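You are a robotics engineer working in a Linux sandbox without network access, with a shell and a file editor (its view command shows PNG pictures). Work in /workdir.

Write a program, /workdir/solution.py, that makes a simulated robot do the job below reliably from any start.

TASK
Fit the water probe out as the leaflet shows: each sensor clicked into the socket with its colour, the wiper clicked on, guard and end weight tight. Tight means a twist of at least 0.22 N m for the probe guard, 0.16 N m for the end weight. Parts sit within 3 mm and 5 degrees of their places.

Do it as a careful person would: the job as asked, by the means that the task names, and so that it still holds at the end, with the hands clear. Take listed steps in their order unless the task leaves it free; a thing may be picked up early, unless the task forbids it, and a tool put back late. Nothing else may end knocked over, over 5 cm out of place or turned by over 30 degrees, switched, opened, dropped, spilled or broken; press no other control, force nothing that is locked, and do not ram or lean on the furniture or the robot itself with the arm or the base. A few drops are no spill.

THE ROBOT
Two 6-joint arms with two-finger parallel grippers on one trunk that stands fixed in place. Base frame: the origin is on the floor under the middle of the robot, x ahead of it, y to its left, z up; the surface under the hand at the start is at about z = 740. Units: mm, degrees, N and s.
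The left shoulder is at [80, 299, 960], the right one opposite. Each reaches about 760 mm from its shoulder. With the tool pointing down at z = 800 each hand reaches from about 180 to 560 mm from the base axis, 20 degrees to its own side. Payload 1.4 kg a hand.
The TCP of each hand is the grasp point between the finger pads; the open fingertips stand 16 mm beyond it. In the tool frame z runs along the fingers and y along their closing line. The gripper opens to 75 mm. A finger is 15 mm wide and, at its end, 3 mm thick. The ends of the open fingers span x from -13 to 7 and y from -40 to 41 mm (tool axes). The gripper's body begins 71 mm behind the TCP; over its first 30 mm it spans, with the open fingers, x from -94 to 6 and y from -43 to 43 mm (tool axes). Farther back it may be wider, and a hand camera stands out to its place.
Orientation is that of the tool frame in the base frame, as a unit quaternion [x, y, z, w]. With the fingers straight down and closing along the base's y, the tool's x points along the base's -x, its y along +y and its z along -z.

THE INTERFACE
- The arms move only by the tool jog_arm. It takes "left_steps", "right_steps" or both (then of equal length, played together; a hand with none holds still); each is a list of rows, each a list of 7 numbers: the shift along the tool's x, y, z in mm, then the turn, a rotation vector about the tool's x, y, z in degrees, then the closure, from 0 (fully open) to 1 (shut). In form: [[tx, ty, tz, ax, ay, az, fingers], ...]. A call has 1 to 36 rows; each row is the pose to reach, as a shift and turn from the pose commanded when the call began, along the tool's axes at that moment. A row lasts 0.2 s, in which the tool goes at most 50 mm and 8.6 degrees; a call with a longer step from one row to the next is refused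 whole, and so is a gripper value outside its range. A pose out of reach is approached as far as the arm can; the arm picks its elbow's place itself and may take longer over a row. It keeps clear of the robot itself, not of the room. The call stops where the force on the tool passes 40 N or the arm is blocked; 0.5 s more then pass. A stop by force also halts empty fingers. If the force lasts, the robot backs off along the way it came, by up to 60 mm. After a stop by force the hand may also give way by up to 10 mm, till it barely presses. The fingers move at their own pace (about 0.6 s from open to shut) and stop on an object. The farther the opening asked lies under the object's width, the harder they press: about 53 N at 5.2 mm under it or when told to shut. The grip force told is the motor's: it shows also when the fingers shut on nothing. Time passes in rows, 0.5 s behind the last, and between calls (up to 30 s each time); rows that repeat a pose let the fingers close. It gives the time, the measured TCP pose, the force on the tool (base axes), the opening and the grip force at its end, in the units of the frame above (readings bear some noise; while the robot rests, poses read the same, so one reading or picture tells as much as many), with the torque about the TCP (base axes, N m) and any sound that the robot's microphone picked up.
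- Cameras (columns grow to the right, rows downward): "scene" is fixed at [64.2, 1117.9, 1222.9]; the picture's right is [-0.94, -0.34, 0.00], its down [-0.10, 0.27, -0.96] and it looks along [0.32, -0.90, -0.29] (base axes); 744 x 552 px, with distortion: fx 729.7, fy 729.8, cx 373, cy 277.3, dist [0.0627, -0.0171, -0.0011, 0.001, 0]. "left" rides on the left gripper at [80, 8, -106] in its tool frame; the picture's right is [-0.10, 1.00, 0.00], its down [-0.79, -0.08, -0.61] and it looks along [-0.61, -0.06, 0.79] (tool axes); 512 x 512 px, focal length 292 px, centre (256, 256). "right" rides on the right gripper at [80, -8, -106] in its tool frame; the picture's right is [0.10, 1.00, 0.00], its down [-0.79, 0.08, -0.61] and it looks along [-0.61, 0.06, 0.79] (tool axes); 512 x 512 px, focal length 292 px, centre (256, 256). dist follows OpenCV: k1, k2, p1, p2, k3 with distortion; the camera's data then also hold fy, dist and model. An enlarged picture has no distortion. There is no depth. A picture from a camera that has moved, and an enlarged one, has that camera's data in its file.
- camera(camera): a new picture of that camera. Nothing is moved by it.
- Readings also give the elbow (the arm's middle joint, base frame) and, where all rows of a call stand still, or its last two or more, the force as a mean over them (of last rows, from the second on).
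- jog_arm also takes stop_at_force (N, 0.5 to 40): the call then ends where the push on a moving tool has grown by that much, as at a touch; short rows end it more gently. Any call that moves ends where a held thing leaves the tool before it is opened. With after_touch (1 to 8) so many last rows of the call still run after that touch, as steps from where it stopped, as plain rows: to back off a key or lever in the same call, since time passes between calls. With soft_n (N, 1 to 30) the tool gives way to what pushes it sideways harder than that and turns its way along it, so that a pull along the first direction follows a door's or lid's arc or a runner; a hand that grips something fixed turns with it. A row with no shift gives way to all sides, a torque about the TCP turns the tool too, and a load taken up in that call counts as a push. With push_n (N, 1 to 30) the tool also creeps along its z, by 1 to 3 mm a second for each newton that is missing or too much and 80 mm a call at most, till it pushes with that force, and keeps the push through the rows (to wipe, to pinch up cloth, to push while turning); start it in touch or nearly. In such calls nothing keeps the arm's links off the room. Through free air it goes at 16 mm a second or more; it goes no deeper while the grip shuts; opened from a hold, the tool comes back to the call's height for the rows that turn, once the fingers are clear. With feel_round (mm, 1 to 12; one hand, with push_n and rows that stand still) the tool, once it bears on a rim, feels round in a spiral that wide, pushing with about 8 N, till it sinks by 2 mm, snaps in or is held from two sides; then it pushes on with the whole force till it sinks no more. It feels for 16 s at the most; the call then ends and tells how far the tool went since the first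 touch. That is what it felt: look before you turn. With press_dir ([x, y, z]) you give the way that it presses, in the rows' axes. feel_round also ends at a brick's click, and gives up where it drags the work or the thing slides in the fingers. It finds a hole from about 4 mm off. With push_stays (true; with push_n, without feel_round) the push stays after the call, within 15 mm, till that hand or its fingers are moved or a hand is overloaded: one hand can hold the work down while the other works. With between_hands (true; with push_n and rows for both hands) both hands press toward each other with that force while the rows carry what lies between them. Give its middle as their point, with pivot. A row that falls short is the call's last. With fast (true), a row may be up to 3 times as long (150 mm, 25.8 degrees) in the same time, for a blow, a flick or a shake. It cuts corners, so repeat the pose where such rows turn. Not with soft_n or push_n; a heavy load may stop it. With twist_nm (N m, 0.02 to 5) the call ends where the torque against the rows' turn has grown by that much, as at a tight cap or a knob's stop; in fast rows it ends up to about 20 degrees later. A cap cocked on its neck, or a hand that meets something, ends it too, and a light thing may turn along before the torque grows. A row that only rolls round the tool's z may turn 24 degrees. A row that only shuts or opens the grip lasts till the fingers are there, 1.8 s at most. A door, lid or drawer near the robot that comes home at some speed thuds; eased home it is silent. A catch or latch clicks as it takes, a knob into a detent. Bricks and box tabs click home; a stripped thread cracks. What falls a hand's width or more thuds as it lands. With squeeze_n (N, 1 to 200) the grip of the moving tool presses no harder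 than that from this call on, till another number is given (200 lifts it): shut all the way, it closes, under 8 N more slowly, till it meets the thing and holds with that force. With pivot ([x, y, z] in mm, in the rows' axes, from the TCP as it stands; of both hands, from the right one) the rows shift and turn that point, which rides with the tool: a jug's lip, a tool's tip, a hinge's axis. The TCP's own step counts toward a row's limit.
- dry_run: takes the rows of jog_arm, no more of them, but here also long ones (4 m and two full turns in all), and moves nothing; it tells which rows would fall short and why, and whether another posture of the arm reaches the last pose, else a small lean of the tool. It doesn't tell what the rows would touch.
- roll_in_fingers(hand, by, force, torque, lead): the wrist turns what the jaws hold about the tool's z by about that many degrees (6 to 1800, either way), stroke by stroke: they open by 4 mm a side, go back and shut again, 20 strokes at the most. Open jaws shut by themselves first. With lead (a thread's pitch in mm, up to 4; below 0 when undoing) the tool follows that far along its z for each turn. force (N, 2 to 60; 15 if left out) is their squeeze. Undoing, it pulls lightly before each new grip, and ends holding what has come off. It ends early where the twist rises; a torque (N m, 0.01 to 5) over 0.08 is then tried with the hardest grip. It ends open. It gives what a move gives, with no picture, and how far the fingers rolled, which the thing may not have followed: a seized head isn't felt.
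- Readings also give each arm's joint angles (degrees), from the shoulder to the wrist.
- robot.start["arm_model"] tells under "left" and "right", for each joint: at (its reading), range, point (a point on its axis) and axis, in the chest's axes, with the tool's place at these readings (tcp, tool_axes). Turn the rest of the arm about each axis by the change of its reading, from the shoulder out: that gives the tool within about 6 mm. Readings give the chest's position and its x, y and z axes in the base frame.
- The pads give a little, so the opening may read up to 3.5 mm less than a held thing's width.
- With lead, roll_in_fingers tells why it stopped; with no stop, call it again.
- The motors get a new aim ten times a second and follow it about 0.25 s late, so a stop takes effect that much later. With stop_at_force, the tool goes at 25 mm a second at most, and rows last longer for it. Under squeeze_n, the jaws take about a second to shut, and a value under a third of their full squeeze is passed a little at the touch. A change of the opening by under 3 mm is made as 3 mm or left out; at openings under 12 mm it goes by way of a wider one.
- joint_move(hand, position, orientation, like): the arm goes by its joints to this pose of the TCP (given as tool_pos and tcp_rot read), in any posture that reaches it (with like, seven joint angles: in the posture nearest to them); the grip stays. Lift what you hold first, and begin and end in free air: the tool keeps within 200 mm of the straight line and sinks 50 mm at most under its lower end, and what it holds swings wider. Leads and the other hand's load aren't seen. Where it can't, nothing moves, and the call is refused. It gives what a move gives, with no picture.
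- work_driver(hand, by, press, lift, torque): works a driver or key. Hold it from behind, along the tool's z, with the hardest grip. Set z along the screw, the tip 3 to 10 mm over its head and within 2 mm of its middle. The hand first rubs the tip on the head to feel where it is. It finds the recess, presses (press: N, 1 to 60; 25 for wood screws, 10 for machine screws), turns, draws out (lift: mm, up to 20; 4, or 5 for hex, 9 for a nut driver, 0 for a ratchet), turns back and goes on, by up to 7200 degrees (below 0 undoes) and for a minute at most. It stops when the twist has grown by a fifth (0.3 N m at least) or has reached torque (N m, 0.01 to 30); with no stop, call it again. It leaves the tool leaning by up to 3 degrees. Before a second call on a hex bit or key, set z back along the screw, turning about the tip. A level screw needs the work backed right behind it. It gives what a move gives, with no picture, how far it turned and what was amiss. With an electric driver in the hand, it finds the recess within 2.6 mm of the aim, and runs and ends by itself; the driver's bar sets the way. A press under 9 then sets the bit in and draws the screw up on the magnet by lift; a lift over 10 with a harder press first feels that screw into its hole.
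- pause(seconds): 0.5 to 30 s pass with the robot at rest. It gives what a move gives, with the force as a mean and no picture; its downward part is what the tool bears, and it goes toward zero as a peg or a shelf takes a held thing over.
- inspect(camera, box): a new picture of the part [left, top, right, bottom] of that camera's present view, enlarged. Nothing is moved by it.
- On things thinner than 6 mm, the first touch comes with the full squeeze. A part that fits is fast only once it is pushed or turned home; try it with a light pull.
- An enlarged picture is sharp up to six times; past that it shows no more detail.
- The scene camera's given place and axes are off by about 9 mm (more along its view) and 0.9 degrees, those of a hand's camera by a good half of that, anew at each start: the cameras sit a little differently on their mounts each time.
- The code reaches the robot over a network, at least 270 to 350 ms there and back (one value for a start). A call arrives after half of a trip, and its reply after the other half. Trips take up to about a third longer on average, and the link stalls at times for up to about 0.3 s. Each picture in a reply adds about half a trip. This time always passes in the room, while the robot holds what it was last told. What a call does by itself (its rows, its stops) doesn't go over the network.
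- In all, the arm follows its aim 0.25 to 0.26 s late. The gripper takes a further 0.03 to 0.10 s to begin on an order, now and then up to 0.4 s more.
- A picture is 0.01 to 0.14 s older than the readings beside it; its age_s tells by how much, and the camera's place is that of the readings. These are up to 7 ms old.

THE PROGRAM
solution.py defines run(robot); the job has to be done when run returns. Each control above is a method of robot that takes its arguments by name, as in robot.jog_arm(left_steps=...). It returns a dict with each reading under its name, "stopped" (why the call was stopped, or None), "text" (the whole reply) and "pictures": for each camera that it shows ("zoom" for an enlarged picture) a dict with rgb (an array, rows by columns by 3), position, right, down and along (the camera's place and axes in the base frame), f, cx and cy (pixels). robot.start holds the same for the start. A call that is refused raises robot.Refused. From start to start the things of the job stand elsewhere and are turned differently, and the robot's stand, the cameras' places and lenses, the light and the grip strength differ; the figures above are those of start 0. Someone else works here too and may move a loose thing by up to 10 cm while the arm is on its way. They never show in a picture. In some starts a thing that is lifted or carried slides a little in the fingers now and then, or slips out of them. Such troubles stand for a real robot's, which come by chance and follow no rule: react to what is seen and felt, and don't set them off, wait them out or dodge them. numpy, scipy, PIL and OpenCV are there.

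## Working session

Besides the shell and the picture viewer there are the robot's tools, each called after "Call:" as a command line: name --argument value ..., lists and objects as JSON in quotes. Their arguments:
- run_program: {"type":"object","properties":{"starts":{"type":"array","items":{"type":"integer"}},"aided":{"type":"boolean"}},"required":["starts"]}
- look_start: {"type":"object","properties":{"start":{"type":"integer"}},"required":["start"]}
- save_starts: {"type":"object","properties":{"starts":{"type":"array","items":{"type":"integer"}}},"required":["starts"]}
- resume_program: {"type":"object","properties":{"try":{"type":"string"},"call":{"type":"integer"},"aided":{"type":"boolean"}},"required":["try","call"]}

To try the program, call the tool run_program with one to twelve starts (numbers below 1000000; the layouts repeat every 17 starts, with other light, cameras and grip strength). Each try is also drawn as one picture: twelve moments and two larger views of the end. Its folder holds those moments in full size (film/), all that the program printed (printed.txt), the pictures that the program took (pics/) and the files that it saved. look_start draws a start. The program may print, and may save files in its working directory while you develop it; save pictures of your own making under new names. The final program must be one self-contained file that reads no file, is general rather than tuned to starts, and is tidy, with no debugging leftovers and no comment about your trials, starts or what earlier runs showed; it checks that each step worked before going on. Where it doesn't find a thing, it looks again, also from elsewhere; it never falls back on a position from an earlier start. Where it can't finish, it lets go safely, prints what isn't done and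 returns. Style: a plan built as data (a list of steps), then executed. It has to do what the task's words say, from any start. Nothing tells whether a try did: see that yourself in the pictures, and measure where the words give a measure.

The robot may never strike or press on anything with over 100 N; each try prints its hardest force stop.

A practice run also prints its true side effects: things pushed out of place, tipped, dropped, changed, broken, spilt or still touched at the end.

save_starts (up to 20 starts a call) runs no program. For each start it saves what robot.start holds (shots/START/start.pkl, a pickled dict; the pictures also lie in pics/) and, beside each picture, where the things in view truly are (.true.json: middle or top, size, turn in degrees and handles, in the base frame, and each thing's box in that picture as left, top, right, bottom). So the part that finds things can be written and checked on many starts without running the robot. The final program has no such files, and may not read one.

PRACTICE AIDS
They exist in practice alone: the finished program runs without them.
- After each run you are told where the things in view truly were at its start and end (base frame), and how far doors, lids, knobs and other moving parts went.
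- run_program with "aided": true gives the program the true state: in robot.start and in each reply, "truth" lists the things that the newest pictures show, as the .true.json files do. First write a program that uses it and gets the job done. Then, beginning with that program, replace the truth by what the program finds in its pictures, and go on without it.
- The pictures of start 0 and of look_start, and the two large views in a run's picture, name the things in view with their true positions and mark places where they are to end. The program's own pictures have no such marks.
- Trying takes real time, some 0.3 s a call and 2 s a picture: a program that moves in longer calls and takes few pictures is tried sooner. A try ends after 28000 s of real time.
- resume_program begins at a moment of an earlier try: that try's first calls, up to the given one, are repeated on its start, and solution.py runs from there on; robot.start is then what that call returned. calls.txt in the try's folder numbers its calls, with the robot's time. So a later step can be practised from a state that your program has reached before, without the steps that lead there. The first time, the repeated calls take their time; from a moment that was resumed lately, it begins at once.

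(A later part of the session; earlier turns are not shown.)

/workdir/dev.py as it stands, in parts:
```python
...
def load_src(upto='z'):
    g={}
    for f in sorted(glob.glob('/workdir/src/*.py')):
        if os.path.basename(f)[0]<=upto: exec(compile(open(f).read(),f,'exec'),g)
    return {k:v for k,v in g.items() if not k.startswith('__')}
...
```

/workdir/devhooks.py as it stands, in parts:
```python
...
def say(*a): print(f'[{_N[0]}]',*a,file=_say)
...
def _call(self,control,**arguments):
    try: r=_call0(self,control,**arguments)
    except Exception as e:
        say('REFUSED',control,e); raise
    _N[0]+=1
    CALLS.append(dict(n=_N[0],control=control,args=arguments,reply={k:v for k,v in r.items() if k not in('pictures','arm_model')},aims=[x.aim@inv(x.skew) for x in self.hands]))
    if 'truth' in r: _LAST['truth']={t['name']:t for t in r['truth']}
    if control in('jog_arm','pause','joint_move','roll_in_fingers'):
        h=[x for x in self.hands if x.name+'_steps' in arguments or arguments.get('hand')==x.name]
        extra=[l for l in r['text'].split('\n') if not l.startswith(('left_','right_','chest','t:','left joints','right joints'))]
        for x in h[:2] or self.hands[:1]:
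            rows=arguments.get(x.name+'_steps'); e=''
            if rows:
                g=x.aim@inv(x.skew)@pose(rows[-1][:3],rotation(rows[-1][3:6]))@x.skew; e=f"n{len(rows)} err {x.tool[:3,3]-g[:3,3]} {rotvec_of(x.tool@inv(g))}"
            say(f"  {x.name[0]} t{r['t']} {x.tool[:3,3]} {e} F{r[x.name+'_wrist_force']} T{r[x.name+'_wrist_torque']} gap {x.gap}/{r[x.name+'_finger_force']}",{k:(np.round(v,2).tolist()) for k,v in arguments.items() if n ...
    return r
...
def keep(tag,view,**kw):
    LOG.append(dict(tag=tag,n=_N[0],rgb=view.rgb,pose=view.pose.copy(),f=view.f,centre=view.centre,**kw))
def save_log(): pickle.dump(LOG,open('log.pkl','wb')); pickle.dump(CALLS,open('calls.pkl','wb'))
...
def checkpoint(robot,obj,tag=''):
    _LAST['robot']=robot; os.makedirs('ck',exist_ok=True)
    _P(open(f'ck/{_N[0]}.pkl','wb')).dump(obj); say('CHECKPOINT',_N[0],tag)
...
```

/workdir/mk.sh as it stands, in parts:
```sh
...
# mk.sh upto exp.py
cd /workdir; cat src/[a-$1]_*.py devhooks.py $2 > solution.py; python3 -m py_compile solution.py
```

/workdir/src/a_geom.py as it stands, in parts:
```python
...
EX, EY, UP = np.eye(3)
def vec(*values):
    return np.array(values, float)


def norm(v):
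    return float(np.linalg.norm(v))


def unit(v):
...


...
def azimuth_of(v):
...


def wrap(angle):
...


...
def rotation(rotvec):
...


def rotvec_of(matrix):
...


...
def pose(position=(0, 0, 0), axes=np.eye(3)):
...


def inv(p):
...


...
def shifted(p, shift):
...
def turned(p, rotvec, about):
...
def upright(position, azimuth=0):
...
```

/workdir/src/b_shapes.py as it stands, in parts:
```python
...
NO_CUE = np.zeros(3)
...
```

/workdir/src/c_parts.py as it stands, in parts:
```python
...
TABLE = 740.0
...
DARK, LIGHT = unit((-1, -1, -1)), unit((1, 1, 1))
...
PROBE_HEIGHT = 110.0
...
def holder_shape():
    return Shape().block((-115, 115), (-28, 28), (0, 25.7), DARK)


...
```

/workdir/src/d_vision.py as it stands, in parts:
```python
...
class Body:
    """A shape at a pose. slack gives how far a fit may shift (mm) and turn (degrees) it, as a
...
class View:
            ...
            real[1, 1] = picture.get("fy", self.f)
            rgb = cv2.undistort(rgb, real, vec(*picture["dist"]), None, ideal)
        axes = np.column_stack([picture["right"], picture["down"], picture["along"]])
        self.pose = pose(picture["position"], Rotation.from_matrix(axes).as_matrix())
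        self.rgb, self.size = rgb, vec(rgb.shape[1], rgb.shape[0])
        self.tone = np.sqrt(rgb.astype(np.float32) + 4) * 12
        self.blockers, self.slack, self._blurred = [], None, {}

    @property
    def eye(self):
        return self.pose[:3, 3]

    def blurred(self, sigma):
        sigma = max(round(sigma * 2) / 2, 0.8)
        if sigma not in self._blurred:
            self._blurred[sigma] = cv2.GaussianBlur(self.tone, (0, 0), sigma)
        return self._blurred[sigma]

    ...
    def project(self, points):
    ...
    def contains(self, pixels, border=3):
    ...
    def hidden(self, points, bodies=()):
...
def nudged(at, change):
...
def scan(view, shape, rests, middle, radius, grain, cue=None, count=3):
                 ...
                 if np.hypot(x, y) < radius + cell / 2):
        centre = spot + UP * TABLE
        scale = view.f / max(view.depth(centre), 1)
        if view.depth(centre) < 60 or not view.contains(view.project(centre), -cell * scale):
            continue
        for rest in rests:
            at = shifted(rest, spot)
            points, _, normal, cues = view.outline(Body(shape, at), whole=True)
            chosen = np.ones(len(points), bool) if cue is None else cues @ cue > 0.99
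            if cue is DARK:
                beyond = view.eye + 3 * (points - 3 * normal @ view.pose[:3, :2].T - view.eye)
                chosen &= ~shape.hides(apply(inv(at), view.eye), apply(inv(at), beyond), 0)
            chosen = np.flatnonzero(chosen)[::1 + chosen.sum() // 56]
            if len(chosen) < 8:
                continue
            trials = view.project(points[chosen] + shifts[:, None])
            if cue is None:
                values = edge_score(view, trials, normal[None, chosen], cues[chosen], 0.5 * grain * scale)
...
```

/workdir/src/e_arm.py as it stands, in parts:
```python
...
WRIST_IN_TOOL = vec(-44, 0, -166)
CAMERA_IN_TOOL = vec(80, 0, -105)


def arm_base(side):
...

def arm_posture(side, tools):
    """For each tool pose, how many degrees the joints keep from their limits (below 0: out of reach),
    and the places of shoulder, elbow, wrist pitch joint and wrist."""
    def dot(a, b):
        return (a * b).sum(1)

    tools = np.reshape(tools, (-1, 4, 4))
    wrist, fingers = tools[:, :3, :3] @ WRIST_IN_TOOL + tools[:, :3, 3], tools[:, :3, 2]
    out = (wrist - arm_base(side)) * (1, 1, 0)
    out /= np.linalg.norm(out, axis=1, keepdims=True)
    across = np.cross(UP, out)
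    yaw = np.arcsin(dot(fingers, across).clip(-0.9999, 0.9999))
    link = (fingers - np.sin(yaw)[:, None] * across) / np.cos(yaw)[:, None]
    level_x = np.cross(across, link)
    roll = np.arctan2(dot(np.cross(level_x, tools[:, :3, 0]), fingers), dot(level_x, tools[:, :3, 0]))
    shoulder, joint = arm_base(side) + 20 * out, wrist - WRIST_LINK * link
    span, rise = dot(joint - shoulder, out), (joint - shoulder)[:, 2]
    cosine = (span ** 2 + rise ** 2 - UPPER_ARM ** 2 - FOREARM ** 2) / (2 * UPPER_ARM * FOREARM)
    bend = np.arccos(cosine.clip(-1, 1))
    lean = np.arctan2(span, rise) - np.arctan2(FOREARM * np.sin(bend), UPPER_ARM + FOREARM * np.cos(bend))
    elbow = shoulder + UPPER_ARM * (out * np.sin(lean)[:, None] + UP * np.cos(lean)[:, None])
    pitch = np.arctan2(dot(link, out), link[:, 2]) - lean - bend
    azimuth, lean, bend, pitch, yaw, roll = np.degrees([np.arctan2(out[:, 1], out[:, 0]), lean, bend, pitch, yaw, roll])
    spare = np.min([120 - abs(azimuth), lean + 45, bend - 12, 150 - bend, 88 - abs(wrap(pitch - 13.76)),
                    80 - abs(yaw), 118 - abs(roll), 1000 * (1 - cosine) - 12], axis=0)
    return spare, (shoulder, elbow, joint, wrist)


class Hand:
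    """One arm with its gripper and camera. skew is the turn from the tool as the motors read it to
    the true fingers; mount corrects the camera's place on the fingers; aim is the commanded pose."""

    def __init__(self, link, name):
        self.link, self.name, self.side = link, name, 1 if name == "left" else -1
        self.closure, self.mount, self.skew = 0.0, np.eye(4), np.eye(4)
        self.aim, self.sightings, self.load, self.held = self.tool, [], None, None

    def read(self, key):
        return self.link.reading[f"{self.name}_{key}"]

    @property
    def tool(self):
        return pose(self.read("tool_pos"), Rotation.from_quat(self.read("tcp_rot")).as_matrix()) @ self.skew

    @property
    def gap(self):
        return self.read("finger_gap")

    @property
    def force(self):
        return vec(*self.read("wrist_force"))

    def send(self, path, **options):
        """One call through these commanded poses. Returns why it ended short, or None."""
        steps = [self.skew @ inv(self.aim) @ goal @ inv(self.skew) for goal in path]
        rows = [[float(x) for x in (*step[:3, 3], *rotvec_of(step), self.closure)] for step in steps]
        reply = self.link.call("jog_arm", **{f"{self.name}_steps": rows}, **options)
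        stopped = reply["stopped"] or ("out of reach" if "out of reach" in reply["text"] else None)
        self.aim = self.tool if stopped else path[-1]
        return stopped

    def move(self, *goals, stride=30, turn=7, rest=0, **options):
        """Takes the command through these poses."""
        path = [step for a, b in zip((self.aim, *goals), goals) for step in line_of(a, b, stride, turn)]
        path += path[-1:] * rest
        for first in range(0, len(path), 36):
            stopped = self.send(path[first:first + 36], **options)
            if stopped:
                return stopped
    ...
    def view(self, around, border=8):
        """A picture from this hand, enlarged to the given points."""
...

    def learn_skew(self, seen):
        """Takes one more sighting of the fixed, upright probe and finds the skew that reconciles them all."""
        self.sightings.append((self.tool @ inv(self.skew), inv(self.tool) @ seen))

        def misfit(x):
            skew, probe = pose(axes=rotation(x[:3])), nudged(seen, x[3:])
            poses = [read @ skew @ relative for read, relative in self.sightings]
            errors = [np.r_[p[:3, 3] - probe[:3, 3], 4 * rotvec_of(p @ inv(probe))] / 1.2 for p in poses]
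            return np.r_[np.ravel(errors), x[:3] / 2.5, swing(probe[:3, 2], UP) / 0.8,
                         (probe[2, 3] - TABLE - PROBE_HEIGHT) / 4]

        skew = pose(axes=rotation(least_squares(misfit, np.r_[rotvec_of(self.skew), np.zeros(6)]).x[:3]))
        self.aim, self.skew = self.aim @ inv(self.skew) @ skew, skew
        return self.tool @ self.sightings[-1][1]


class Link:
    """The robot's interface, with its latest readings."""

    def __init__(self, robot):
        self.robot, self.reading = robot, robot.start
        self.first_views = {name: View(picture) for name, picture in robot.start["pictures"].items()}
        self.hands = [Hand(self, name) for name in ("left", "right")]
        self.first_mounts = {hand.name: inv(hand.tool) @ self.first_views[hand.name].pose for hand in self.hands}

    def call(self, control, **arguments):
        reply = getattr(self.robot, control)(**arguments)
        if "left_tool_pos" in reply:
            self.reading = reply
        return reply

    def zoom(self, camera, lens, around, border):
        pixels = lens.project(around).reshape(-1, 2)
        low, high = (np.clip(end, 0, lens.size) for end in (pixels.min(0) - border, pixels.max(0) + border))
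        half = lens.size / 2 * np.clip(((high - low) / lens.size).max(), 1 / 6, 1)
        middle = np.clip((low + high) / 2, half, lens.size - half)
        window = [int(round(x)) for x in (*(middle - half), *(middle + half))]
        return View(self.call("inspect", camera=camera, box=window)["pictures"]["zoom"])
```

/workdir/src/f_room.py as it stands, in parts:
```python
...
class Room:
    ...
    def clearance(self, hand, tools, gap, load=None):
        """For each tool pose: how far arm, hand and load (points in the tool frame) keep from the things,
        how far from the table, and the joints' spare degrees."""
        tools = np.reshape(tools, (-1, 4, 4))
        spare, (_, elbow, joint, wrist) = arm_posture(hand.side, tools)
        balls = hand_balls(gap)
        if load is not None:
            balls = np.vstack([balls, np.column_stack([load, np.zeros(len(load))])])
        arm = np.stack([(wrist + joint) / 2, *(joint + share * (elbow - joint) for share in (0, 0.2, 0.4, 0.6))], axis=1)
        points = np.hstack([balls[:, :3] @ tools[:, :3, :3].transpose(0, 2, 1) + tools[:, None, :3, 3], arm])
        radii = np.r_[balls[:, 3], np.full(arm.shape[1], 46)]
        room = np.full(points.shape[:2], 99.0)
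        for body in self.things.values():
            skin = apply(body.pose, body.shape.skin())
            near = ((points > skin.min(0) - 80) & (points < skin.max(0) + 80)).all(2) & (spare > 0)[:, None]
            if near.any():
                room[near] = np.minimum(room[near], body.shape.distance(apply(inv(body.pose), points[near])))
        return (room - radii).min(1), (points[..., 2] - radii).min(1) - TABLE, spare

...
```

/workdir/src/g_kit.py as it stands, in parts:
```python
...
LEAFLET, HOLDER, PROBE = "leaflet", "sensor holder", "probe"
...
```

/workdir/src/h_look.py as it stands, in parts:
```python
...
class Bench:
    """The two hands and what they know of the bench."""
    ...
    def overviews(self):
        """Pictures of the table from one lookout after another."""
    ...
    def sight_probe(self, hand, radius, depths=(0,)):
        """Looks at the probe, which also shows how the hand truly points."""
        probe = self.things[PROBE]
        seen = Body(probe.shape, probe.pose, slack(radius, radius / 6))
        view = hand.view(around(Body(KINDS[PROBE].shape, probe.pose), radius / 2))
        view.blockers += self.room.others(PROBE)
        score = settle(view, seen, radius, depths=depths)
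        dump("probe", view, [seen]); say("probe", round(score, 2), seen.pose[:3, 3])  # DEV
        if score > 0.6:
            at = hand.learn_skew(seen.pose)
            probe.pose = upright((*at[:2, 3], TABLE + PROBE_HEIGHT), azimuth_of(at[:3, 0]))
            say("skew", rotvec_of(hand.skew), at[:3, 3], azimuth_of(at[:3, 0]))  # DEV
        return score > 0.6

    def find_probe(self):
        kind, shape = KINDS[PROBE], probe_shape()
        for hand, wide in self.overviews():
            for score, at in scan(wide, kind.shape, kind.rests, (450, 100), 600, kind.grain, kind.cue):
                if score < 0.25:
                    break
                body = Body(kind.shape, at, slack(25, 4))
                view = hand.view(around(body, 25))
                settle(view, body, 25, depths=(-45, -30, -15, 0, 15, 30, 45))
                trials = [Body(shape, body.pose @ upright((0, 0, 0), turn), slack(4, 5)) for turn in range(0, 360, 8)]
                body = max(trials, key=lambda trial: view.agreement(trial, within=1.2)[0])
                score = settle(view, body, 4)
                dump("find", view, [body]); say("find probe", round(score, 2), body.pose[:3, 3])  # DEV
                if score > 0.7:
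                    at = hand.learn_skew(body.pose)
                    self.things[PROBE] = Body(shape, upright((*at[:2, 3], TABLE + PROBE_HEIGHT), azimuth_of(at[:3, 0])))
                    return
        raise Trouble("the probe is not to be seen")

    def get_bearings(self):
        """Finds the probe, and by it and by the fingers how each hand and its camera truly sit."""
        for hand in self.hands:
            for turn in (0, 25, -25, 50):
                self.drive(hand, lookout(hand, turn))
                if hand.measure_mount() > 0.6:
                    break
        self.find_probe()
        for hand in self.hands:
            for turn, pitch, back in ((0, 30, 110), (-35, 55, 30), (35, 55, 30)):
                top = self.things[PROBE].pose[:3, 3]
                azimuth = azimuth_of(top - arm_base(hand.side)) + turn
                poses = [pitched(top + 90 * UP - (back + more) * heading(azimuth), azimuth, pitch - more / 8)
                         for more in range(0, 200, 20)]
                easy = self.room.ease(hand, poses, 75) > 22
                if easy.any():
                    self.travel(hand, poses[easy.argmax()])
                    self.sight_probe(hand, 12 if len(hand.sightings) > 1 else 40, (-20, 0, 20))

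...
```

Call:
run_program --starts '[0,3,14]' --aided true

```text
start 0: the program ran to its end; ended at 122 s after 66 calls; force stops 0; side effects: none; picture: runs/010_start0/film.png
truly, at the start (base frame, mm): bumper ring middle [564.0, 150.0, 745.0], turned 98.0 degrees; green oxygen sensor middle [425.0, 318.0, 783.0], turned -117.0 degrees; blue acidity sensor middle [409.0, 286.0, 783.0], turned -117.0 degrees; yellow turbidity sensor middle [392.0, 254.0, 783.0], turned -117.0 degrees; red conductivity sensor middle [376.0, 222.0, 783.0], turned -117.0 degrees; wiper shaft middle [360.0, 190.0, 795.0], turned -117.0 degrees; wiper brush middle [338.0, 148.0, 780.0], turned -117.0 degrees; probe guard middle [497.0, -343.0, 769.0], turned -101.0 degrees; end weight middle [432.0, -19.0, 750.0], turned 49.0 degrees; sensor holder middle [382.0, 234.0, 765.0], turned -117.0 degrees; funnel lid middle [535.0, 505.0, 753.0], turned -90.0 degrees; silicone bung middle [470.0, 565.0, 753.0], turned -90.0 degrees
truly, at the end (base frame, mm): bumper ring middle [564.0, 150.0, 745.0], turned 98.0 degrees; green oxygen sensor middle [425.0, 318.0, 783.0], turned -117.0 degrees; blue acidity sensor middle [409.0, 286.0, 783.0], turned -117.0 degrees; yellow turbidity sensor middle [392.0, 254.0, 783.0], turned -117.0 degrees; red conductivity sensor middle [376.0, 222.0, 783.0], turned -117.0 degrees; wiper shaft middle [360.0, 190.0, 795.0], turned -117.0 degrees; wiper brush middle [338.0, 148.0, 780.0], turned -117.0 degrees; probe guard middle [497.0, -343.0, 769.0], turned -101.0 degrees; end weight middle [432.0, -19.0, 750.0], turned 49.0 degrees; sensor holder middle [382.0, 234.0, 765.0], turned -117.0 degrees; silicone bung middle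 [470.0, 565.0, 753.0], turned -90.0 degrees

start 3: the program ran to its end; ended at 152 s after 82 calls; force stops 0; side effects: none; picture: runs/010_start3/film.png
truly, at the start (base frame, mm): bumper ring middle [357.0, -27.0, 745.0], turned -64.0 degrees; green oxygen sensor middle [531.0, 250.0, 783.0], turned -112.0 degrees; blue acidity sensor middle [517.0, 217.0, 783.0], turned -112.0 degrees; yellow turbidity sensor middle [504.0, 184.0, 783.0], turned -112.0 degrees; red conductivity sensor middle [490.0, 150.0, 783.0], turned -112.0 degrees; wiper shaft middle [477.0, 117.0, 795.0], turned -112.0 degrees; wiper brush middle [460.0, 74.0, 780.0], turned -112.0 degrees; probe guard middle [627.0, -101.0, 769.0], turned 145.0 degrees; end weight middle [450.0, -197.0, 750.0], turned -59.0 degrees; silicone bung middle [470.0, 515.0, 753.0], turned -90.0 degrees; filter funnel middle [540.0, 575.0, 779.0], turned -90.0 degrees; funnel lid middle [535.0, 455.0, 753.0], turned -90.0 degrees; suction flask middle [505.0, 697.0, 795.0], turned -90.0 degrees; sensor holder middle [496.0, 163.0, 765.0], turned -112.0 degrees
truly, at the end (base frame, mm): bumper ring middle [357.0, -27.0, 745.0], turned -64.0 degrees; green oxygen sensor middle [531.0, 250.0, 783.0], turned -112.0 degrees; blue acidity sensor middle [517.0, 217.0, 783.0], turned -112.0 degrees; yellow turbidity sensor middle [504.0, 184.0, 783.0], turned -112.0 degrees; red conductivity sensor middle [490.0, 150.0, 783.0], turned -112.0 degrees; wiper shaft middle [477.0, 117.0, 795.0], turned -112.0 degrees; wiper brush middle [460.0, 74.0, 780.0], turned -112.0 degrees; probe guard middle [627.0, -101.0, 769.0], turned 145.0 degrees; end weight middle [450.0, -197.0, 750.0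], turned -59.0 degrees; silicone bung middle [470.0, 515.0, 753.0], turned -90.0 degrees; funnel lid middle [535.0, 455.0, 753.0], turned -90.0 degrees

start 14: the program ran to its end; ended at 122 s after 77 calls; force stops 0; side effects: none; picture: runs/010_start14/film.png
truly, at the start (base frame, mm): bumper ring middle [624.0, 99.0, 745.0], turned -109.0 degrees; green oxygen sensor middle [327.0, 582.0, 783.0], turned -45.0 degrees; blue acidity sensor middle [353.0, 556.0, 783.0], turned -45.0 degrees; yellow turbidity sensor middle [378.0, 531.0, 783.0], turned -45.0 degrees; red conductivity sensor middle [404.0, 505.0, 783.0], turned -45.0 degrees; wiper shaft middle [429.0, 480.0, 795.0], turned -45.0 degrees; wiper brush middle [462.0, 447.0, 780.0], turned -45.0 degrees; probe guard middle [568.0, 272.0, 769.0], turned 107.0 degrees; end weight middle [318.0, 211.0, 750.0], turned 52.0 degrees; funnel lid middle [92.0, 735.0, 753.0], turned -45.0 degrees; silicone bung middle [4.0, 732.0, 753.0], turned -45.0 degrees; sensor holder middle [394.0, 515.0, 765.0], turned -45.0 degrees; filter funnel middle [11.0, 824.0, 779.0], turned -45.0 degrees
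truly, at the end (base frame, mm): bumper ring middle [624.0, 99.0, 745.0], turned -109.0 degrees; green oxygen sensor middle [327.0, 582.0, 783.0], turned -45.0 degrees; blue acidity sensor middle [353.0, 556.0, 783.0], turned -45.0 degrees; yellow turbidity sensor middle [378.0, 531.0, 783.0], turned -45.0 degrees; red conductivity sensor middle [404.0, 505.0, 783.0], turned -45.0 degrees; wiper shaft middle [429.0, 480.0, 795.0], turned -45.0 degrees; wiper brush middle [462.0, 447.0, 780.0], turned -45.0 degrees; probe guard middle [568.0, 272.0, 769.0], turned 107.0 degrees; end weight middle [318.0, 211.0, 750.0], turned 52.0 degrees; sensor holder middle [394.0, 515.0, 765.0], turned -45.0 degrees
```

```bash
cd /workdir && cat > sy.sh <<'E'
#!/bin/bash
# sy.sh run [pattern]: non-motion lines
grep -v '^\[[0-9]*\]   [lr] t' /workdir/runs/$1/say.txt | grep -E "${2:-.}" | cut -c1-${3:-170}
E
chmod +x sy.sh; ./sy.sh 010_start3; for s in 0 14; do ./sy.sh 010_start$s 'confirm|FOUND|cpu|Error|skew'; done; grep -c reach runs/010*/say.txt
```

```text
[9] find probe 0.91 [511.37 -31.7  832.24]
[11] probe 0.9 [514.05 -40.34 847.81]
[11] skew [ 0.87 -2.22  0.32] [512.99 -41.01 847.31] 88.93231444075415
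[13] probe 0.99 [513.22 -41.25 845.18]
[13] skew [ 1.07 -1.81  0.27] [512.7  -40.71 844.97] 89.00299406683946
[15] probe 0.95 [516.12 -36.18 847.58]
[15] skew [ 0.67 -1.36 -0.13] [515.36 -36.01 847.34] 89.67266788628875
[18] probe 0.88 [508.69 -22.04 867.92]
[18] skew [ 2.18  4.82 -1.25] [504.68 -28.26 858.22] 90.05853652506151
[20] probe 0.94 [498.17 -23.87 861.68]
[20] skew [-1.15  2.82 -3.79] [500.7 -22.5 862.6] 93.95738235921175
[22] probe 0.94 [507.2  -34.9  867.49]
[22] skew [ 1.26 -0.93 -0.35] [508.51 -31.04 868.7 ] 90.31495642044098
[22] cpu 3.9232762699999997
[22] CHECKPOINT 22 
[26] scan leaflet 0.3 [136.94 137.86 872.  ]
[26] scan leaflet 0.22 [ 269.51 -235.13  872.  ]
[26] scan leaflet 0.21 [ 281.51 -103.13  872.  ]
[26] scan bumper ring 0.77 [353.51 -21.04 745.5 ]
[27] confirm bumper ring [0.98] [356.51 -23.07 737.64] -0.0002175460722025168
[27] scan sensor holder 0.55 [490.51 166.96 752.85]
[28] confirm sensor holder [0.61] [497.32 166.79 745.63] 67.53967733753356
[28] scan probe guard 0.41 [484.51 208.96 769.  ]
[29] confirm probe guard [0.17, 0.13] [502.95 211.38 755.15] 63.905338164805094
[29] scan probe guard 0.4 [452.51 128.96 769.  ]
[30] confirm probe guard [0.15, 0.14] [459.14 129.77 759.25] 59.683784660136695
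[30] scan probe guard 0.34 [500.51 208.96 769.  ]
[31] confirm probe guard [0.23, 0.19] [513.65 214.43 764.96] 86.85483020495143
[31] scan end weight 0.74 [344.51 -11.04 751.25]
[32] confirm end weight [0.79] [337.29   0.77 769.96] 0.0027476786169986184
[35] scan leaflet 0.24 [173.01 173.82 872.  ]
[35] scan leaflet 0.16 [ 821.51 -175.13  872.  ]
[35] scan leaflet 0.16 [ 821.51 -103.13  872.  ]
[35] scan probe guard 0.36 [444.51 128.96 769.  ]
[36] confirm probe guard [0.18, 0.12] [441.12 129.84 770.82] 61.15554416462773
[36] scan probe guard 0.35 [476.51 208.96 769.  ]
[37] confirm probe guard [0.15, 0.13] [466.11 211.75 778.28] 57.32087792812805
[37] scan probe guard 0.34 [460.51 160.96 769.  ]
[38] confirm probe guard [0.27, 0.2] [485.25 148.26 744.52] 67.30968426145823
[42] scan leaflet 0.19 [569.09 -43.86 872.  ]
[42] scan leaflet 0.19 [305.51 100.96 872.  ]
[42] scan leaflet 0.18 [305.51  28.96 872.  ]
[42] scan probe guard 0.36 [716.51 -47.04 769.  ]
[43] confirm probe guard [0.23, 0.28] [699.52 -53.83 778.  ] -33.43204997473199
[43] scan probe guard 0.32 [628.51  64.96 769.  ]
[44] confirm probe guard [0.21, 0.3] [632.15  58.98 769.59] -153.96984584674107
[44] scan probe guard 0.32 [524.51  -7.04 806.  ]
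[45] confirm probe guard [0.29] [540.19   2.67 806.26] -0.0425150172090183
[48] scan leaflet 0.15 [665.38  88.46 872.  ]
[48] scan leaflet 0.14 [617.38   4.46 872.  ]
[48] scan leaflet 0.14 [713.38 184.46 872.  ]
[48] scan probe guard 0.3 [724.51 -79.04 769.  ]
[48] scan probe guard 0.29 [628.51 -55.04 769.  ]
[48] scan probe guard 0.26 [332.51 -31.04 769.  ]
[52] scan leaflet 0.13 [293.51 460.96 872.  ]
[52] scan leaflet 0.12 [209.01 424.09 872.  ]
[52] scan leaflet 0.12 [425.01 436.09 872.  ]
[52] scan probe guard 0.32 [476.51 208.96 769.  ]
[53] confirm probe guard [0.28, 0.3] [488.19 205.52 756.62] -119.51451224748774
[53] scan probe guard 0.26 [492.51 200.96 769.  ]
[53] scan probe guard 0.25 [452.51 224.96 769.  ]
[57] scan leaflet 0.14 [ 941.51 -331.04  872.  ]
[57] scan leaflet 0.13 [ 953.51 -139.13  872.  ]
[57] scan leaflet 0.12 [ 953.51 -199.04  872.  ]
[57] scan probe guard 0.23 [ 908.51 -183.04  769.  ]
[57] scan probe guard 0.22 [ 740.51 -231.04  769.  ]
[57] scan probe guard 0.21 [ 948.51 -135.04  769.  ]
[60] scan leaflet 0.27 [269.51 112.96 872.  ]
[60] scan leaflet 0.23 [269.51   4.96 872.  ]
[60] scan leaflet 0.21 [293.51 172.96 872.  ]
[60] scan probe guard 0.34 [572.51  48.96 769.  ]
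[61] confirm probe guard [0.21, 0.22] [575.89  52.38 765.24] -156.4499019000185
[61] scan probe guard 0.31 [636.51  32.96 769.  ]
[62] confirm probe guard [0.21, 0.19] [635.43  29.98 770.3 ] 94.81471723838291
[62] scan probe guard 0.29 [692.51 -71.04 769.  ]
[65] scan leaflet 0.19 [605.01 -19.91 872.  ]
[65] scan leaflet 0.17 [641.42  52.54 872.  ]
[65] scan leaflet 0.17 [557.01 -55.91 872.  ]
[65] scan probe guard 0.29 [620.51   8.96 769.  ]
[65] scan probe guard 0.28 [732.51 -55.04 769.  ]
[65] scan probe guard 0.27 [724.51 -63.04 769.  ]
[69] scan leaflet 0.3 [293.51 -91.04 872.  ]
[70] confirm leaflet [0.56] [ 285.35 -106.75  877.37] -90.54685672352677
[70] scan leaflet 0.26 [ 281.51 -163.04  872.  ]
[70] scan leaflet 0.23 [ 281.51 -355.04  872.  ]
[70] scan probe guard 0.28 [468.51 128.96 769.  ]
[70] scan probe guard 0.26 [452.51  40.96 769.  ]
[70] scan probe guard 0.25 [612.51 -87.04 769.  ]
[73] scan leaflet 0.17 [569.09 -18.22 872.  ]
[73] scan leaflet 0.17 [268.94  89.86 872.  ]
[73] scan leaflet 0.16 [401.01  53.82 872.  ]
[73] scan probe guard 0.39 [452.51 128.96 769.  ]
[74] confirm probe guard [0.25, 0.22] [453.29 124.83 772.21] 67.90823388660766
[74] scan probe guard 0.35 [484.51 208.96 769.  ]
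[75] confirm probe guard [0.24, 0.11] [504.01 211.07 754.18] 66.13758450120301
[75] scan probe guard 0.35 [500.51 208.96 769.  ]
[76] confirm probe guard [0.23, 0.18] [509.69 214.68 769.7 ] 85.71677974667656
[79] scan leaflet 0.16 [1000.94  -78.14  872.  ]
[79] scan leaflet 0.15 [269.42 436.54 872.  ]
[79] scan leaflet 0.13 [221.09 292.14 872.  ]
[79] scan probe guard 0.41 [484.51 208.96 769.  ]
[80] confirm probe guard [0.23, 0.25] [491.41 208.79 764.99] -111.30558190466111
[80] scan probe guard 0.35 [460.51 160.96 769.  ]
[81] confirm probe guard [0.25, 0.23] [473.2  149.87 758.99] 67.78998470651862
[81] scan probe guard 0.31 [468.51 216.96 769.  ]
[82] confirm probe guard [0.16, 0.18] [485.83 208.28 758.58] -120.39790010884502
[82] cpu 52.563280723
[82] CHECKPOINT 82 
[82] FOUND probe [508.51 -31.04 799.5 ] 90
[82] FOUND bumper ring [356.51 -23.07 745.5 ] 0
[82] FOUND sensor holder [497.32 166.79 752.85] 68
[82] FOUND end weight [337.29   0.77 751.25] 0
[11] skew [ 0.97 -0.73  2.38] [512.87  10.82 849.49] 90.11059460541702
[13] skew [ 0.9 -0.4  3.1] [511.6    9.58 847.49] 89.61607903449682
[15] skew [ 0.61 -0.29  3.12] [513.06  11.37 851.51] 89.90495404783897
[18] skew [ 1.15 -0.86 -0.65] [511.87  10.27 846.93] 90.57561021357566
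[20] skew [ 1.83 -0.57  1.53] [513.54   6.96 845.76] 88.28911742012522
[22] skew [0.79 0.58 0.7 ] [509.56   9.89 848.78] 89.79724038394122
[22] cpu 3.9315991
[27] confirm bumper ring [0.97] [569.49 154.16 743.88] -0.007300742950387956
[28] confirm sensor holder [0.64] [387.54 241.06 752.63] 62.47740529242352
[29] confirm probe guard [0.45, 0.47] [354.29 204.45 772.  ] -117.71075039490593
[30] confirm probe guard [0.32] [430.74  68.21 798.7 ] -0.016706632040091676
[31] confirm probe guard [0.44, 0.81] [ 496.04 -339.05  759.86] -101.58336876721519
[32] confirm end weight [0.76] [562.09 157.33 745.33] 0.6671104685535093
[66] cpu 34.008207371000005
[66] FOUND probe [509.56   9.89 799.5 ] 90
[66] FOUND bumper ring [569.49 154.16 745.5 ] 0
[66] FOUND sensor holder [387.54 241.06 752.85] 62
[66] FOUND probe guard [ 496.04 -339.05  769.  ] -102
[66] FOUND end weight [562.09 157.33 751.25] 1
[14] skew [-0.13 -1.16 -1.94] [425.88 368.35 847.8 ] 135.1836670027816
[16] skew [ 0.53 -1.04 -1.55] [427.46 365.94 848.19] 134.32436913689068
[18] skew [ 0.04 -0.22 -2.19] [423.69 369.24 847.27] 135.29411700910418
[18] cpu 2.873706448
[22] confirm bumper ring [0.97] [623.08 101.24 734.82] 0.04308670882836094
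[23] confirm sensor holder [0.43] [139.34  -6.58 759.26] 89.91920947981247
[24] confirm sensor holder [0.48] [563.18 314.96 754.6 ] 106.18391820012137
[25] confirm sensor holder [0.46] [583.46 230.53 758.6 ] 104.1644060970389
[26] confirm probe guard [0.69, 0.6] [566.64 275.33 761.44] 107.09958848544214
[27] confirm end weight [0.74] [602.58 106.61 748.42] 0.04209766537519981
[31] confirm sensor holder [0.17] [766.31 735.43 760.3 ] 48.021200883154854
[36] confirm sensor holder [0.32] [335.95 -66.72 753.4 ] 137.3004541494501
[37] confirm sensor holder [0.27] [347.99  -5.07 761.3 ] 137.253495492895
[38] confirm sensor holder [0.36] [240.41  18.62 756.25] 137.15527509028806
[42] confirm sensor holder [0.3] [418.98 -83.14 758.8 ] 137.27431111219153
[43] confirm sensor holder [0.36] [350.36 -94.55 753.09] 137.3935863583883
[48] confirm sensor holder [0.17] [379.2  504.5  751.31] 127.65539531692274
[59] confirm sensor holder [0.32] [320.88 -63.79 757.63] 137.33181192341291
[60] confirm sensor holder [0.28] [414.2  -62.24 751.39] 137.32447677635895
[61] confirm sensor holder [0.3] [324.43  18.98 752.78] 137.3135081057447
[66] confirm leaflet [0.42] [ 278.51 -135.74  888.22] -90.04676522744727
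[67] confirm sensor holder [0.25] [152.71 -98.59 754.18] 90.00101533526234
[68] confirm sensor holder [0.32] [151.29  -5.6  761.65] 90.02745049722546
[75] confirm leaflet [0.87] [621.16 587.68 865.86] -33.51595242102319
[76] confirm sensor holder [0.38] [381.39 502.96 740.04] 134.73034360174842
[77] confirm sensor holder [0.11] [336.15 548.53 758.43] 127.81561981522648
[77] cpu 40.207081123
[77] FOUND probe [423.69 369.24 799.5 ] 135
[77] FOUND bumper ring [623.08 101.24 745.5 ] 0
[77] FOUND probe guard [566.64 275.33 769.  ] 107
[77] FOUND end weight [602.58 106.61 751.25] 0
[77] FOUND leaflet [621.16 587.68 872.  ] -33
runs/010_start0/say.txt:0
runs/010_start14/say.txt:0
runs/010_start3/say.txt:0
```

```bash
cd /workdir && cat >> dev.py <<'E'
def load_ck(run,n=None,g=None):
    fs=sorted(glob.glob(f'/workdir/runs/{run}/ck/*.pkl'),key=lambda f:int(os.path.basename(f)[:-4]))
    f=fs[-1] if n is None else f'/workdir/runs/{run}/ck/{n}.pkl'
    class U(pickle.Unpickler):
        def persistent_load(self,p): return None if p=='robot' else g[p[2:]]
    return U(open(f,'rb')).load()
E
cat > t_kin.py <<'E'
from dev import *
G=load_src('h'); globals().update(G)
def axes(side,tool):
    _,(sh,el,jo,wr)=arm_posture(side,tool); sh,el,jo,wr=sh[0],el[0],jo[0],wr[0]
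    out=unit((wr-arm_base(side))*(1,1,0)); ac=np.cross(UP,out); link=unit(wr-jo)
    return [(UP,arm_base(side)),(ac,sh),(ac,el),(ac,jo),(np.cross(ac,link),wr),(tool[:3,2],wr)]
def true(side,read,x,model):
    t=read
    if 'J' in model:
        for (a,p),d in list(zip(axes(side,read),x[:6]))[::-1]: t=turned(t,a*d,p)
    if 'S' in model: t=t@pose(axes=rotation(x[6:9]))
    if 'B' in model: t=shifted(t,x[9:12])
    return t
for run in sys.argv[1:]:
    B=load_ck(run,g=G)
    for model in ('S','J','JS','SB'):
        P0=B.things['probe'].pose
        def mis(x,show=False):
            P=nudged(P0,np.r_[x[0],x[1],0,0,0,x[2]]); r=[]
            for k,h in enumerate(B.hands):
                xx=x[3+12*k:15+12*k]
                e=[]
                for read,rel in h.sightings:
                    p=true(h.side,read,xx,model)@rel; d=norm(rel[:3,3]); e.append(np.r_[p[:3,3]-P[:3,3],4*rotvec_of(p@inv(P))]/(0.5+d/300))
                r+=[np.ravel(e),xx[:6]/2.5,xx[6:9]/(0.7 if 'J' in model else 3),xx[9:]/10]
                if show and e: print('  ',h.name,model,'rms',np.sqrt(np.mean(np.square(e))).round(2),xx[:6] if 'J' in model else '',xx[6:9] if 'S' in model else '',xx[9:] if 'B' in model else '')
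            return np.concatenate(r)
        x=least_squares(mis,np.zeros(27)).x; print(run,model,P0[:2,3]+x[:2]); mis(x,True)
E
python3 t_kin.py 010_start0 010_start3
```

```text
010_start0 S [512.14   9.36]
   left S rms 1.51  [ 1.16 -0.29  2.67] 
   right S rms 2.72  [ 1.36 -0.43 -0.06] 
010_start0 J [517.84  12.76]
   left J rms 0.68 [ 0.8   0.49 -0.75 -0.09  1.27  2.69]  
   right J rms 0.76 [ 0.58  0.84 -1.55  0.01  1.56 -0.17]  
010_start0 JS [518.28  12.06]
   left JS rms 0.58 [ 0.75  0.55 -0.78 -0.27  1.1   2.29] [0.23 0.19 0.43] 
   right JS rms 0.49 [ 0.52  0.63 -1.12 -0.52  1.67 -0.15] [-0.13  0.41  0.  ] 
010_start0 SB [512.02   9.29]
   left SB rms 1.41  [ 1.12 -0.18  2.69] [ 0.16 -0.85  1.1 ]
   right SB rms 2.33  [ 1.43 -0.26 -0.07] [-0.16  0.85  2.98]
010_start3 S [508.69 -34.62]
   left S rms 3.81  [ 0.91 -1.22  0.17] 
   right S rms 10.55  [ 3.26  3.92 -0.69] 
010_start3 J [503.2  -67.99]
   left J rms 0.68 [-2.81  0.76 -1.33 -1.15  0.54 -0.26]  
   right J rms 0.58 [-2.73 -0.13  0.91  4.08  2.52 -0.96]  
010_start3 JS [502.61 -67.39]
   left JS rms 0.61 [-2.81  0.71 -1.33 -0.9   0.52 -0.22] [ 0.09 -0.25  0.02] 
   right JS rms 0.46 [-2.69 -0.11  0.83  4.27  2.35 -0.81] [ 0.31 -0.16 -0.06] 
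010_start3 SB [509.16 -34.02]
   left SB rms 2.04  [ 0.52 -1.43 -0.26] [-4.66  4.19  4.29]
   right SB rms 7.49  [ 2.32  3.46 -1.05] [  4.66  -4.19 -13.76]
```

```bash
cd /workdir && python3 - <<'E'
s=open('src/e_arm.py').read()
s=s.replace('''def arm_posture(side, tools):''','''def arm_posture(side, tools, offsets=np.zeros(6)):''')
s=s.replace('''    spare = np.min([120 - abs(azimuth), lean + 45, bend - 12, 150 - bend, 88 - abs(wrap(pitch - 13.76)),
                    80 - abs(yaw), 118 - abs(roll), 1000 * (1 - cosine) - 12], axis=0)
    return spare, (shoulder, elbow, joint, wrist)
''','''    spare = np.array([120 - abs(azimuth), lean + 45, np.minimum(bend - 12, 150 - bend),
                      88 - abs(wrap(pitch - 13.76)), 80 - abs(yaw), 118 - abs(roll)]) - abs(offsets)[:, None]
    return np.minimum(spare.min(0), 1000 * (1 - cosine) - 12), (shoulder, elbow, joint, wrist)


def joint_lines(side, tool):
    """A point on each joint's axis, and the axes, from the shoulder out."""
    shoulder, elbow, joint, wrist = (place[0] for place in arm_posture(side, tool)[1])
    across = unit(np.cross(UP, shoulder - arm_base(side)))
    return (np.array([arm_base(side), shoulder, elbow, joint, wrist, wrist]),
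            np.array([UP, across, across, across, np.cross(unit(wrist - joint), across), tool[:3, 2]]))


def jacobian(side, tool, point):
    """How a point that rides with the tool shifts (mm) and turns (degrees) for a degree of each joint."""
    places, axes = joint_lines(side, tool)
    return np.hstack([np.radians(np.cross(axes, point - places)), axes]).T
''')
a=s.index('class Hand:'); b=s.index('    @property\n    def gap')
s=s[:a]+'''class Hand:
    """One arm with its gripper and camera. offsets are what the joints truly have more than they read;
    mount corrects the camera's place on the fingers; aim is the commanded pose; load names what the
    fingers hold and held is its pose in the tool frame."""

    def __init__(self, link, name):
        self.link, self.name, self.side = link, name, 1 if name == "left" else -1
        self.closure, self.mount, self.offsets = 0.0, np.eye(4), np.zeros(6)
        self.aim, self.sightings, self.load, self.held = self.tool, [], None, None

    def read(self, key):
        return self.link.reading[f"{self.name}_{key}"]

    @property
    def tool_as_read(self):
        return pose(self.read("tool_pos"), Rotation.from_quat(self.read("tcp_rot")).as_matrix())

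    @property
    def tool(self):
        return self.truly(self.tool_as_read)

    def truly(self, tool):
        for place, axis, offset in reversed([*zip(*joint_lines(self.side, tool), self.offsets)]):
            tool = turned(tool, offset * axis, place)
        return tool

    def as_read(self, tool):
        read = tool
        for _ in range(3):
            read = read @ inv(self.truly(read)) @ tool
        return read

'''+s[b:]
s=s.replace('''        steps = [self.skew @ inv(self.aim) @ goal @ inv(self.skew) for goal in path]
''','''        back = inv(self.as_read(self.aim))
        steps = [back @ self.as_read(goal) for goal in path]
''')
a=s.index('    def learn_skew'); b=s.index('class Link:')
s=s[:a].rstrip()+'\n\n\n'+s[b:]
s=s.replace('''    def zoom(self, camera''','''    def reconcile(self, hand, seen):
        """Takes one more sighting of the fixed, upright probe and finds the joint offsets that make all
        sightings agree. Returns the probe's pose."""
        hand.sightings.append((hand.tool_as_read, inv(hand.tool) @ seen))
        probe = upright((*seen[:2, 3], TABLE + PROBE_HEIGHT), azimuth_of(seen[:3, 0]))
        for _ in range(3):
            rows, errors = [], []
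            for k, one in enumerate(self.hands):
                for read, relative in one.sightings:
                    at, row = one.truly(read) @ relative, np.zeros((6, 15))
                    row[:, 6 * k:6 * k + 6] = jacobian(one.side, one.truly(read), at[:3, 3])
                    row[[0, 1, 5], [12, 13, 14]] = -1
                    weight = np.repeat([1, 4], 3) / (0.5 + norm(relative[:3, 3]) / 200)
                    rows.append(weight[:, None] * row)
                    errors.append(weight * np.r_[at[:3, 3] - probe[:3, 3], rotvec_of(at @ inv(probe))])
                rows.append(np.eye(15)[6 * k:6 * k + 6] / OFFSET_SPREAD[:, None])
                errors.append(one.offsets / OFFSET_SPREAD)
            change = np.linalg.lstsq(np.vstack(rows), -np.concatenate(errors), rcond=None)[0]
            probe = nudged(probe, vec(change[12], change[13], 0, 0, 0, change[14]))
            for k, one in enumerate(self.hands):
                one.offsets = one.offsets + change[6 * k:6 * k + 6]
        for one in self.hands:
            one.aim = one.tool
        return probe

    def zoom(self, camera''')
s=s.replace("CAMERA_IN_TOOL = vec(80, 0, -105)\n","OFFSET_SPREAD = vec(0.5, 0.8, 1, 2.5, 2.5, 2.5)\n")
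open('src/e_arm.py','w').write(s)

s=open('src/f_room.py').read()
s=s.replace("arm_posture(hand.side, tools)","arm_posture(hand.side, tools, hand.offsets)")
open('src/f_room.py','w').write(s)

s=open('src/h_look.py').read()
s=s.replace('''            at = hand.learn_skew(seen.pose)
            probe.pose = upright((*at[:2, 3], TABLE + PROBE_HEIGHT), azimuth_of(at[:3, 0]))
            say("skew", rotvec_of(hand.skew), at[:3, 3], azimuth_of(at[:3, 0]))  # DEV
''','''            probe.pose = self.link.reconcile(hand, seen.pose)
            say("offsets", hand.offsets, probe.pose[:3, 3], azimuth_of(probe.pose[:3, 0]))  # DEV
''')
s=s.replace('''                    at = hand.learn_skew(body.pose)
                    self.things[PROBE] = Body(shape, upright((*at[:2, 3], TABLE + PROBE_HEIGHT), azimuth_of(at[:3, 0])))
''','''                    self.things[PROBE] = Body(shape, self.link.reconcile(hand, body.pose))
''')
s=s.replace("((0, 30, 110), (-35, 55, 30), (35, 55, 30))","((0, 25, 200), (-35, 55, 30), (0, 40, 40), (35, 55, 30))")
open('src/h_look.py','w').write(s)

h=open('devhooks.py').read()
h=h.replace("aims=[x.aim@inv(x.skew) for x in self.hands]","aims=[x.as_read(x.aim) for x in self.hands]")
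h=h.replace("g=x.aim@inv(x.skew)@pose(rows[-1][:3],rotation(rows[-1][3:6]))@x.skew;","g=x.truly(x.as_read(x.aim)@pose(rows[-1][:3],rotation(rows[-1][3:6])));")
open('devhooks.py','w').write(h)
s=open('src/c_parts.py').read()
s=s.replace("(0, 25.7), DARK)","(0, 25.7), NO_CUE)")
open('src/c_parts.py','w').write(s)
s=open('src/d_vision.py').read()
s=s.replace("            chosen = np.ones(len(points), bool) if cue is None else cues @ cue > 0.99\n","            chosen = np.ones(len(points), bool) if cue is None or cue is DARK else cues @ cue > 0.99\n")
open('src/d_vision.py','w').write(s)
E
cat > exp8.py <<'E'

def run(robot):
    B=Bench(robot); T={t['name']:t for t in robot.start['truth']}
    try:
        B.get_bearings()
        checkpoint(robot,B)
        for k,(hand,wide) in zip(range(5),B.overviews()):
            T.update(_LAST.get('truth',{}))
            keep('wide',wide,tool=hand.tool,probe=B.things[PROBE].pose,k=k)
            for n in ('end weight','funnel lid','probe guard','sensor holder','wiper brush','wiper shaft'):
                if n not in T: continue
                c=vec(*T[n]['centre'])
                if wide.contains(wide.project(c),10) and not wide.hidden(c[None])[0]:
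                    r=max(T[n]['size'])/2+8
                    v=hand.view(c+np.vstack([np.eye(3),-np.eye(3)])*r); keep('zoom',v,name=n,tool=hand.tool,k=k)
        LOG.append(dict(tag='truth',T=T))
    except Exception: say(traceback.format_exc())
    save_log()
E
./mk.sh h exp8.py
```

```text
(no output)
```

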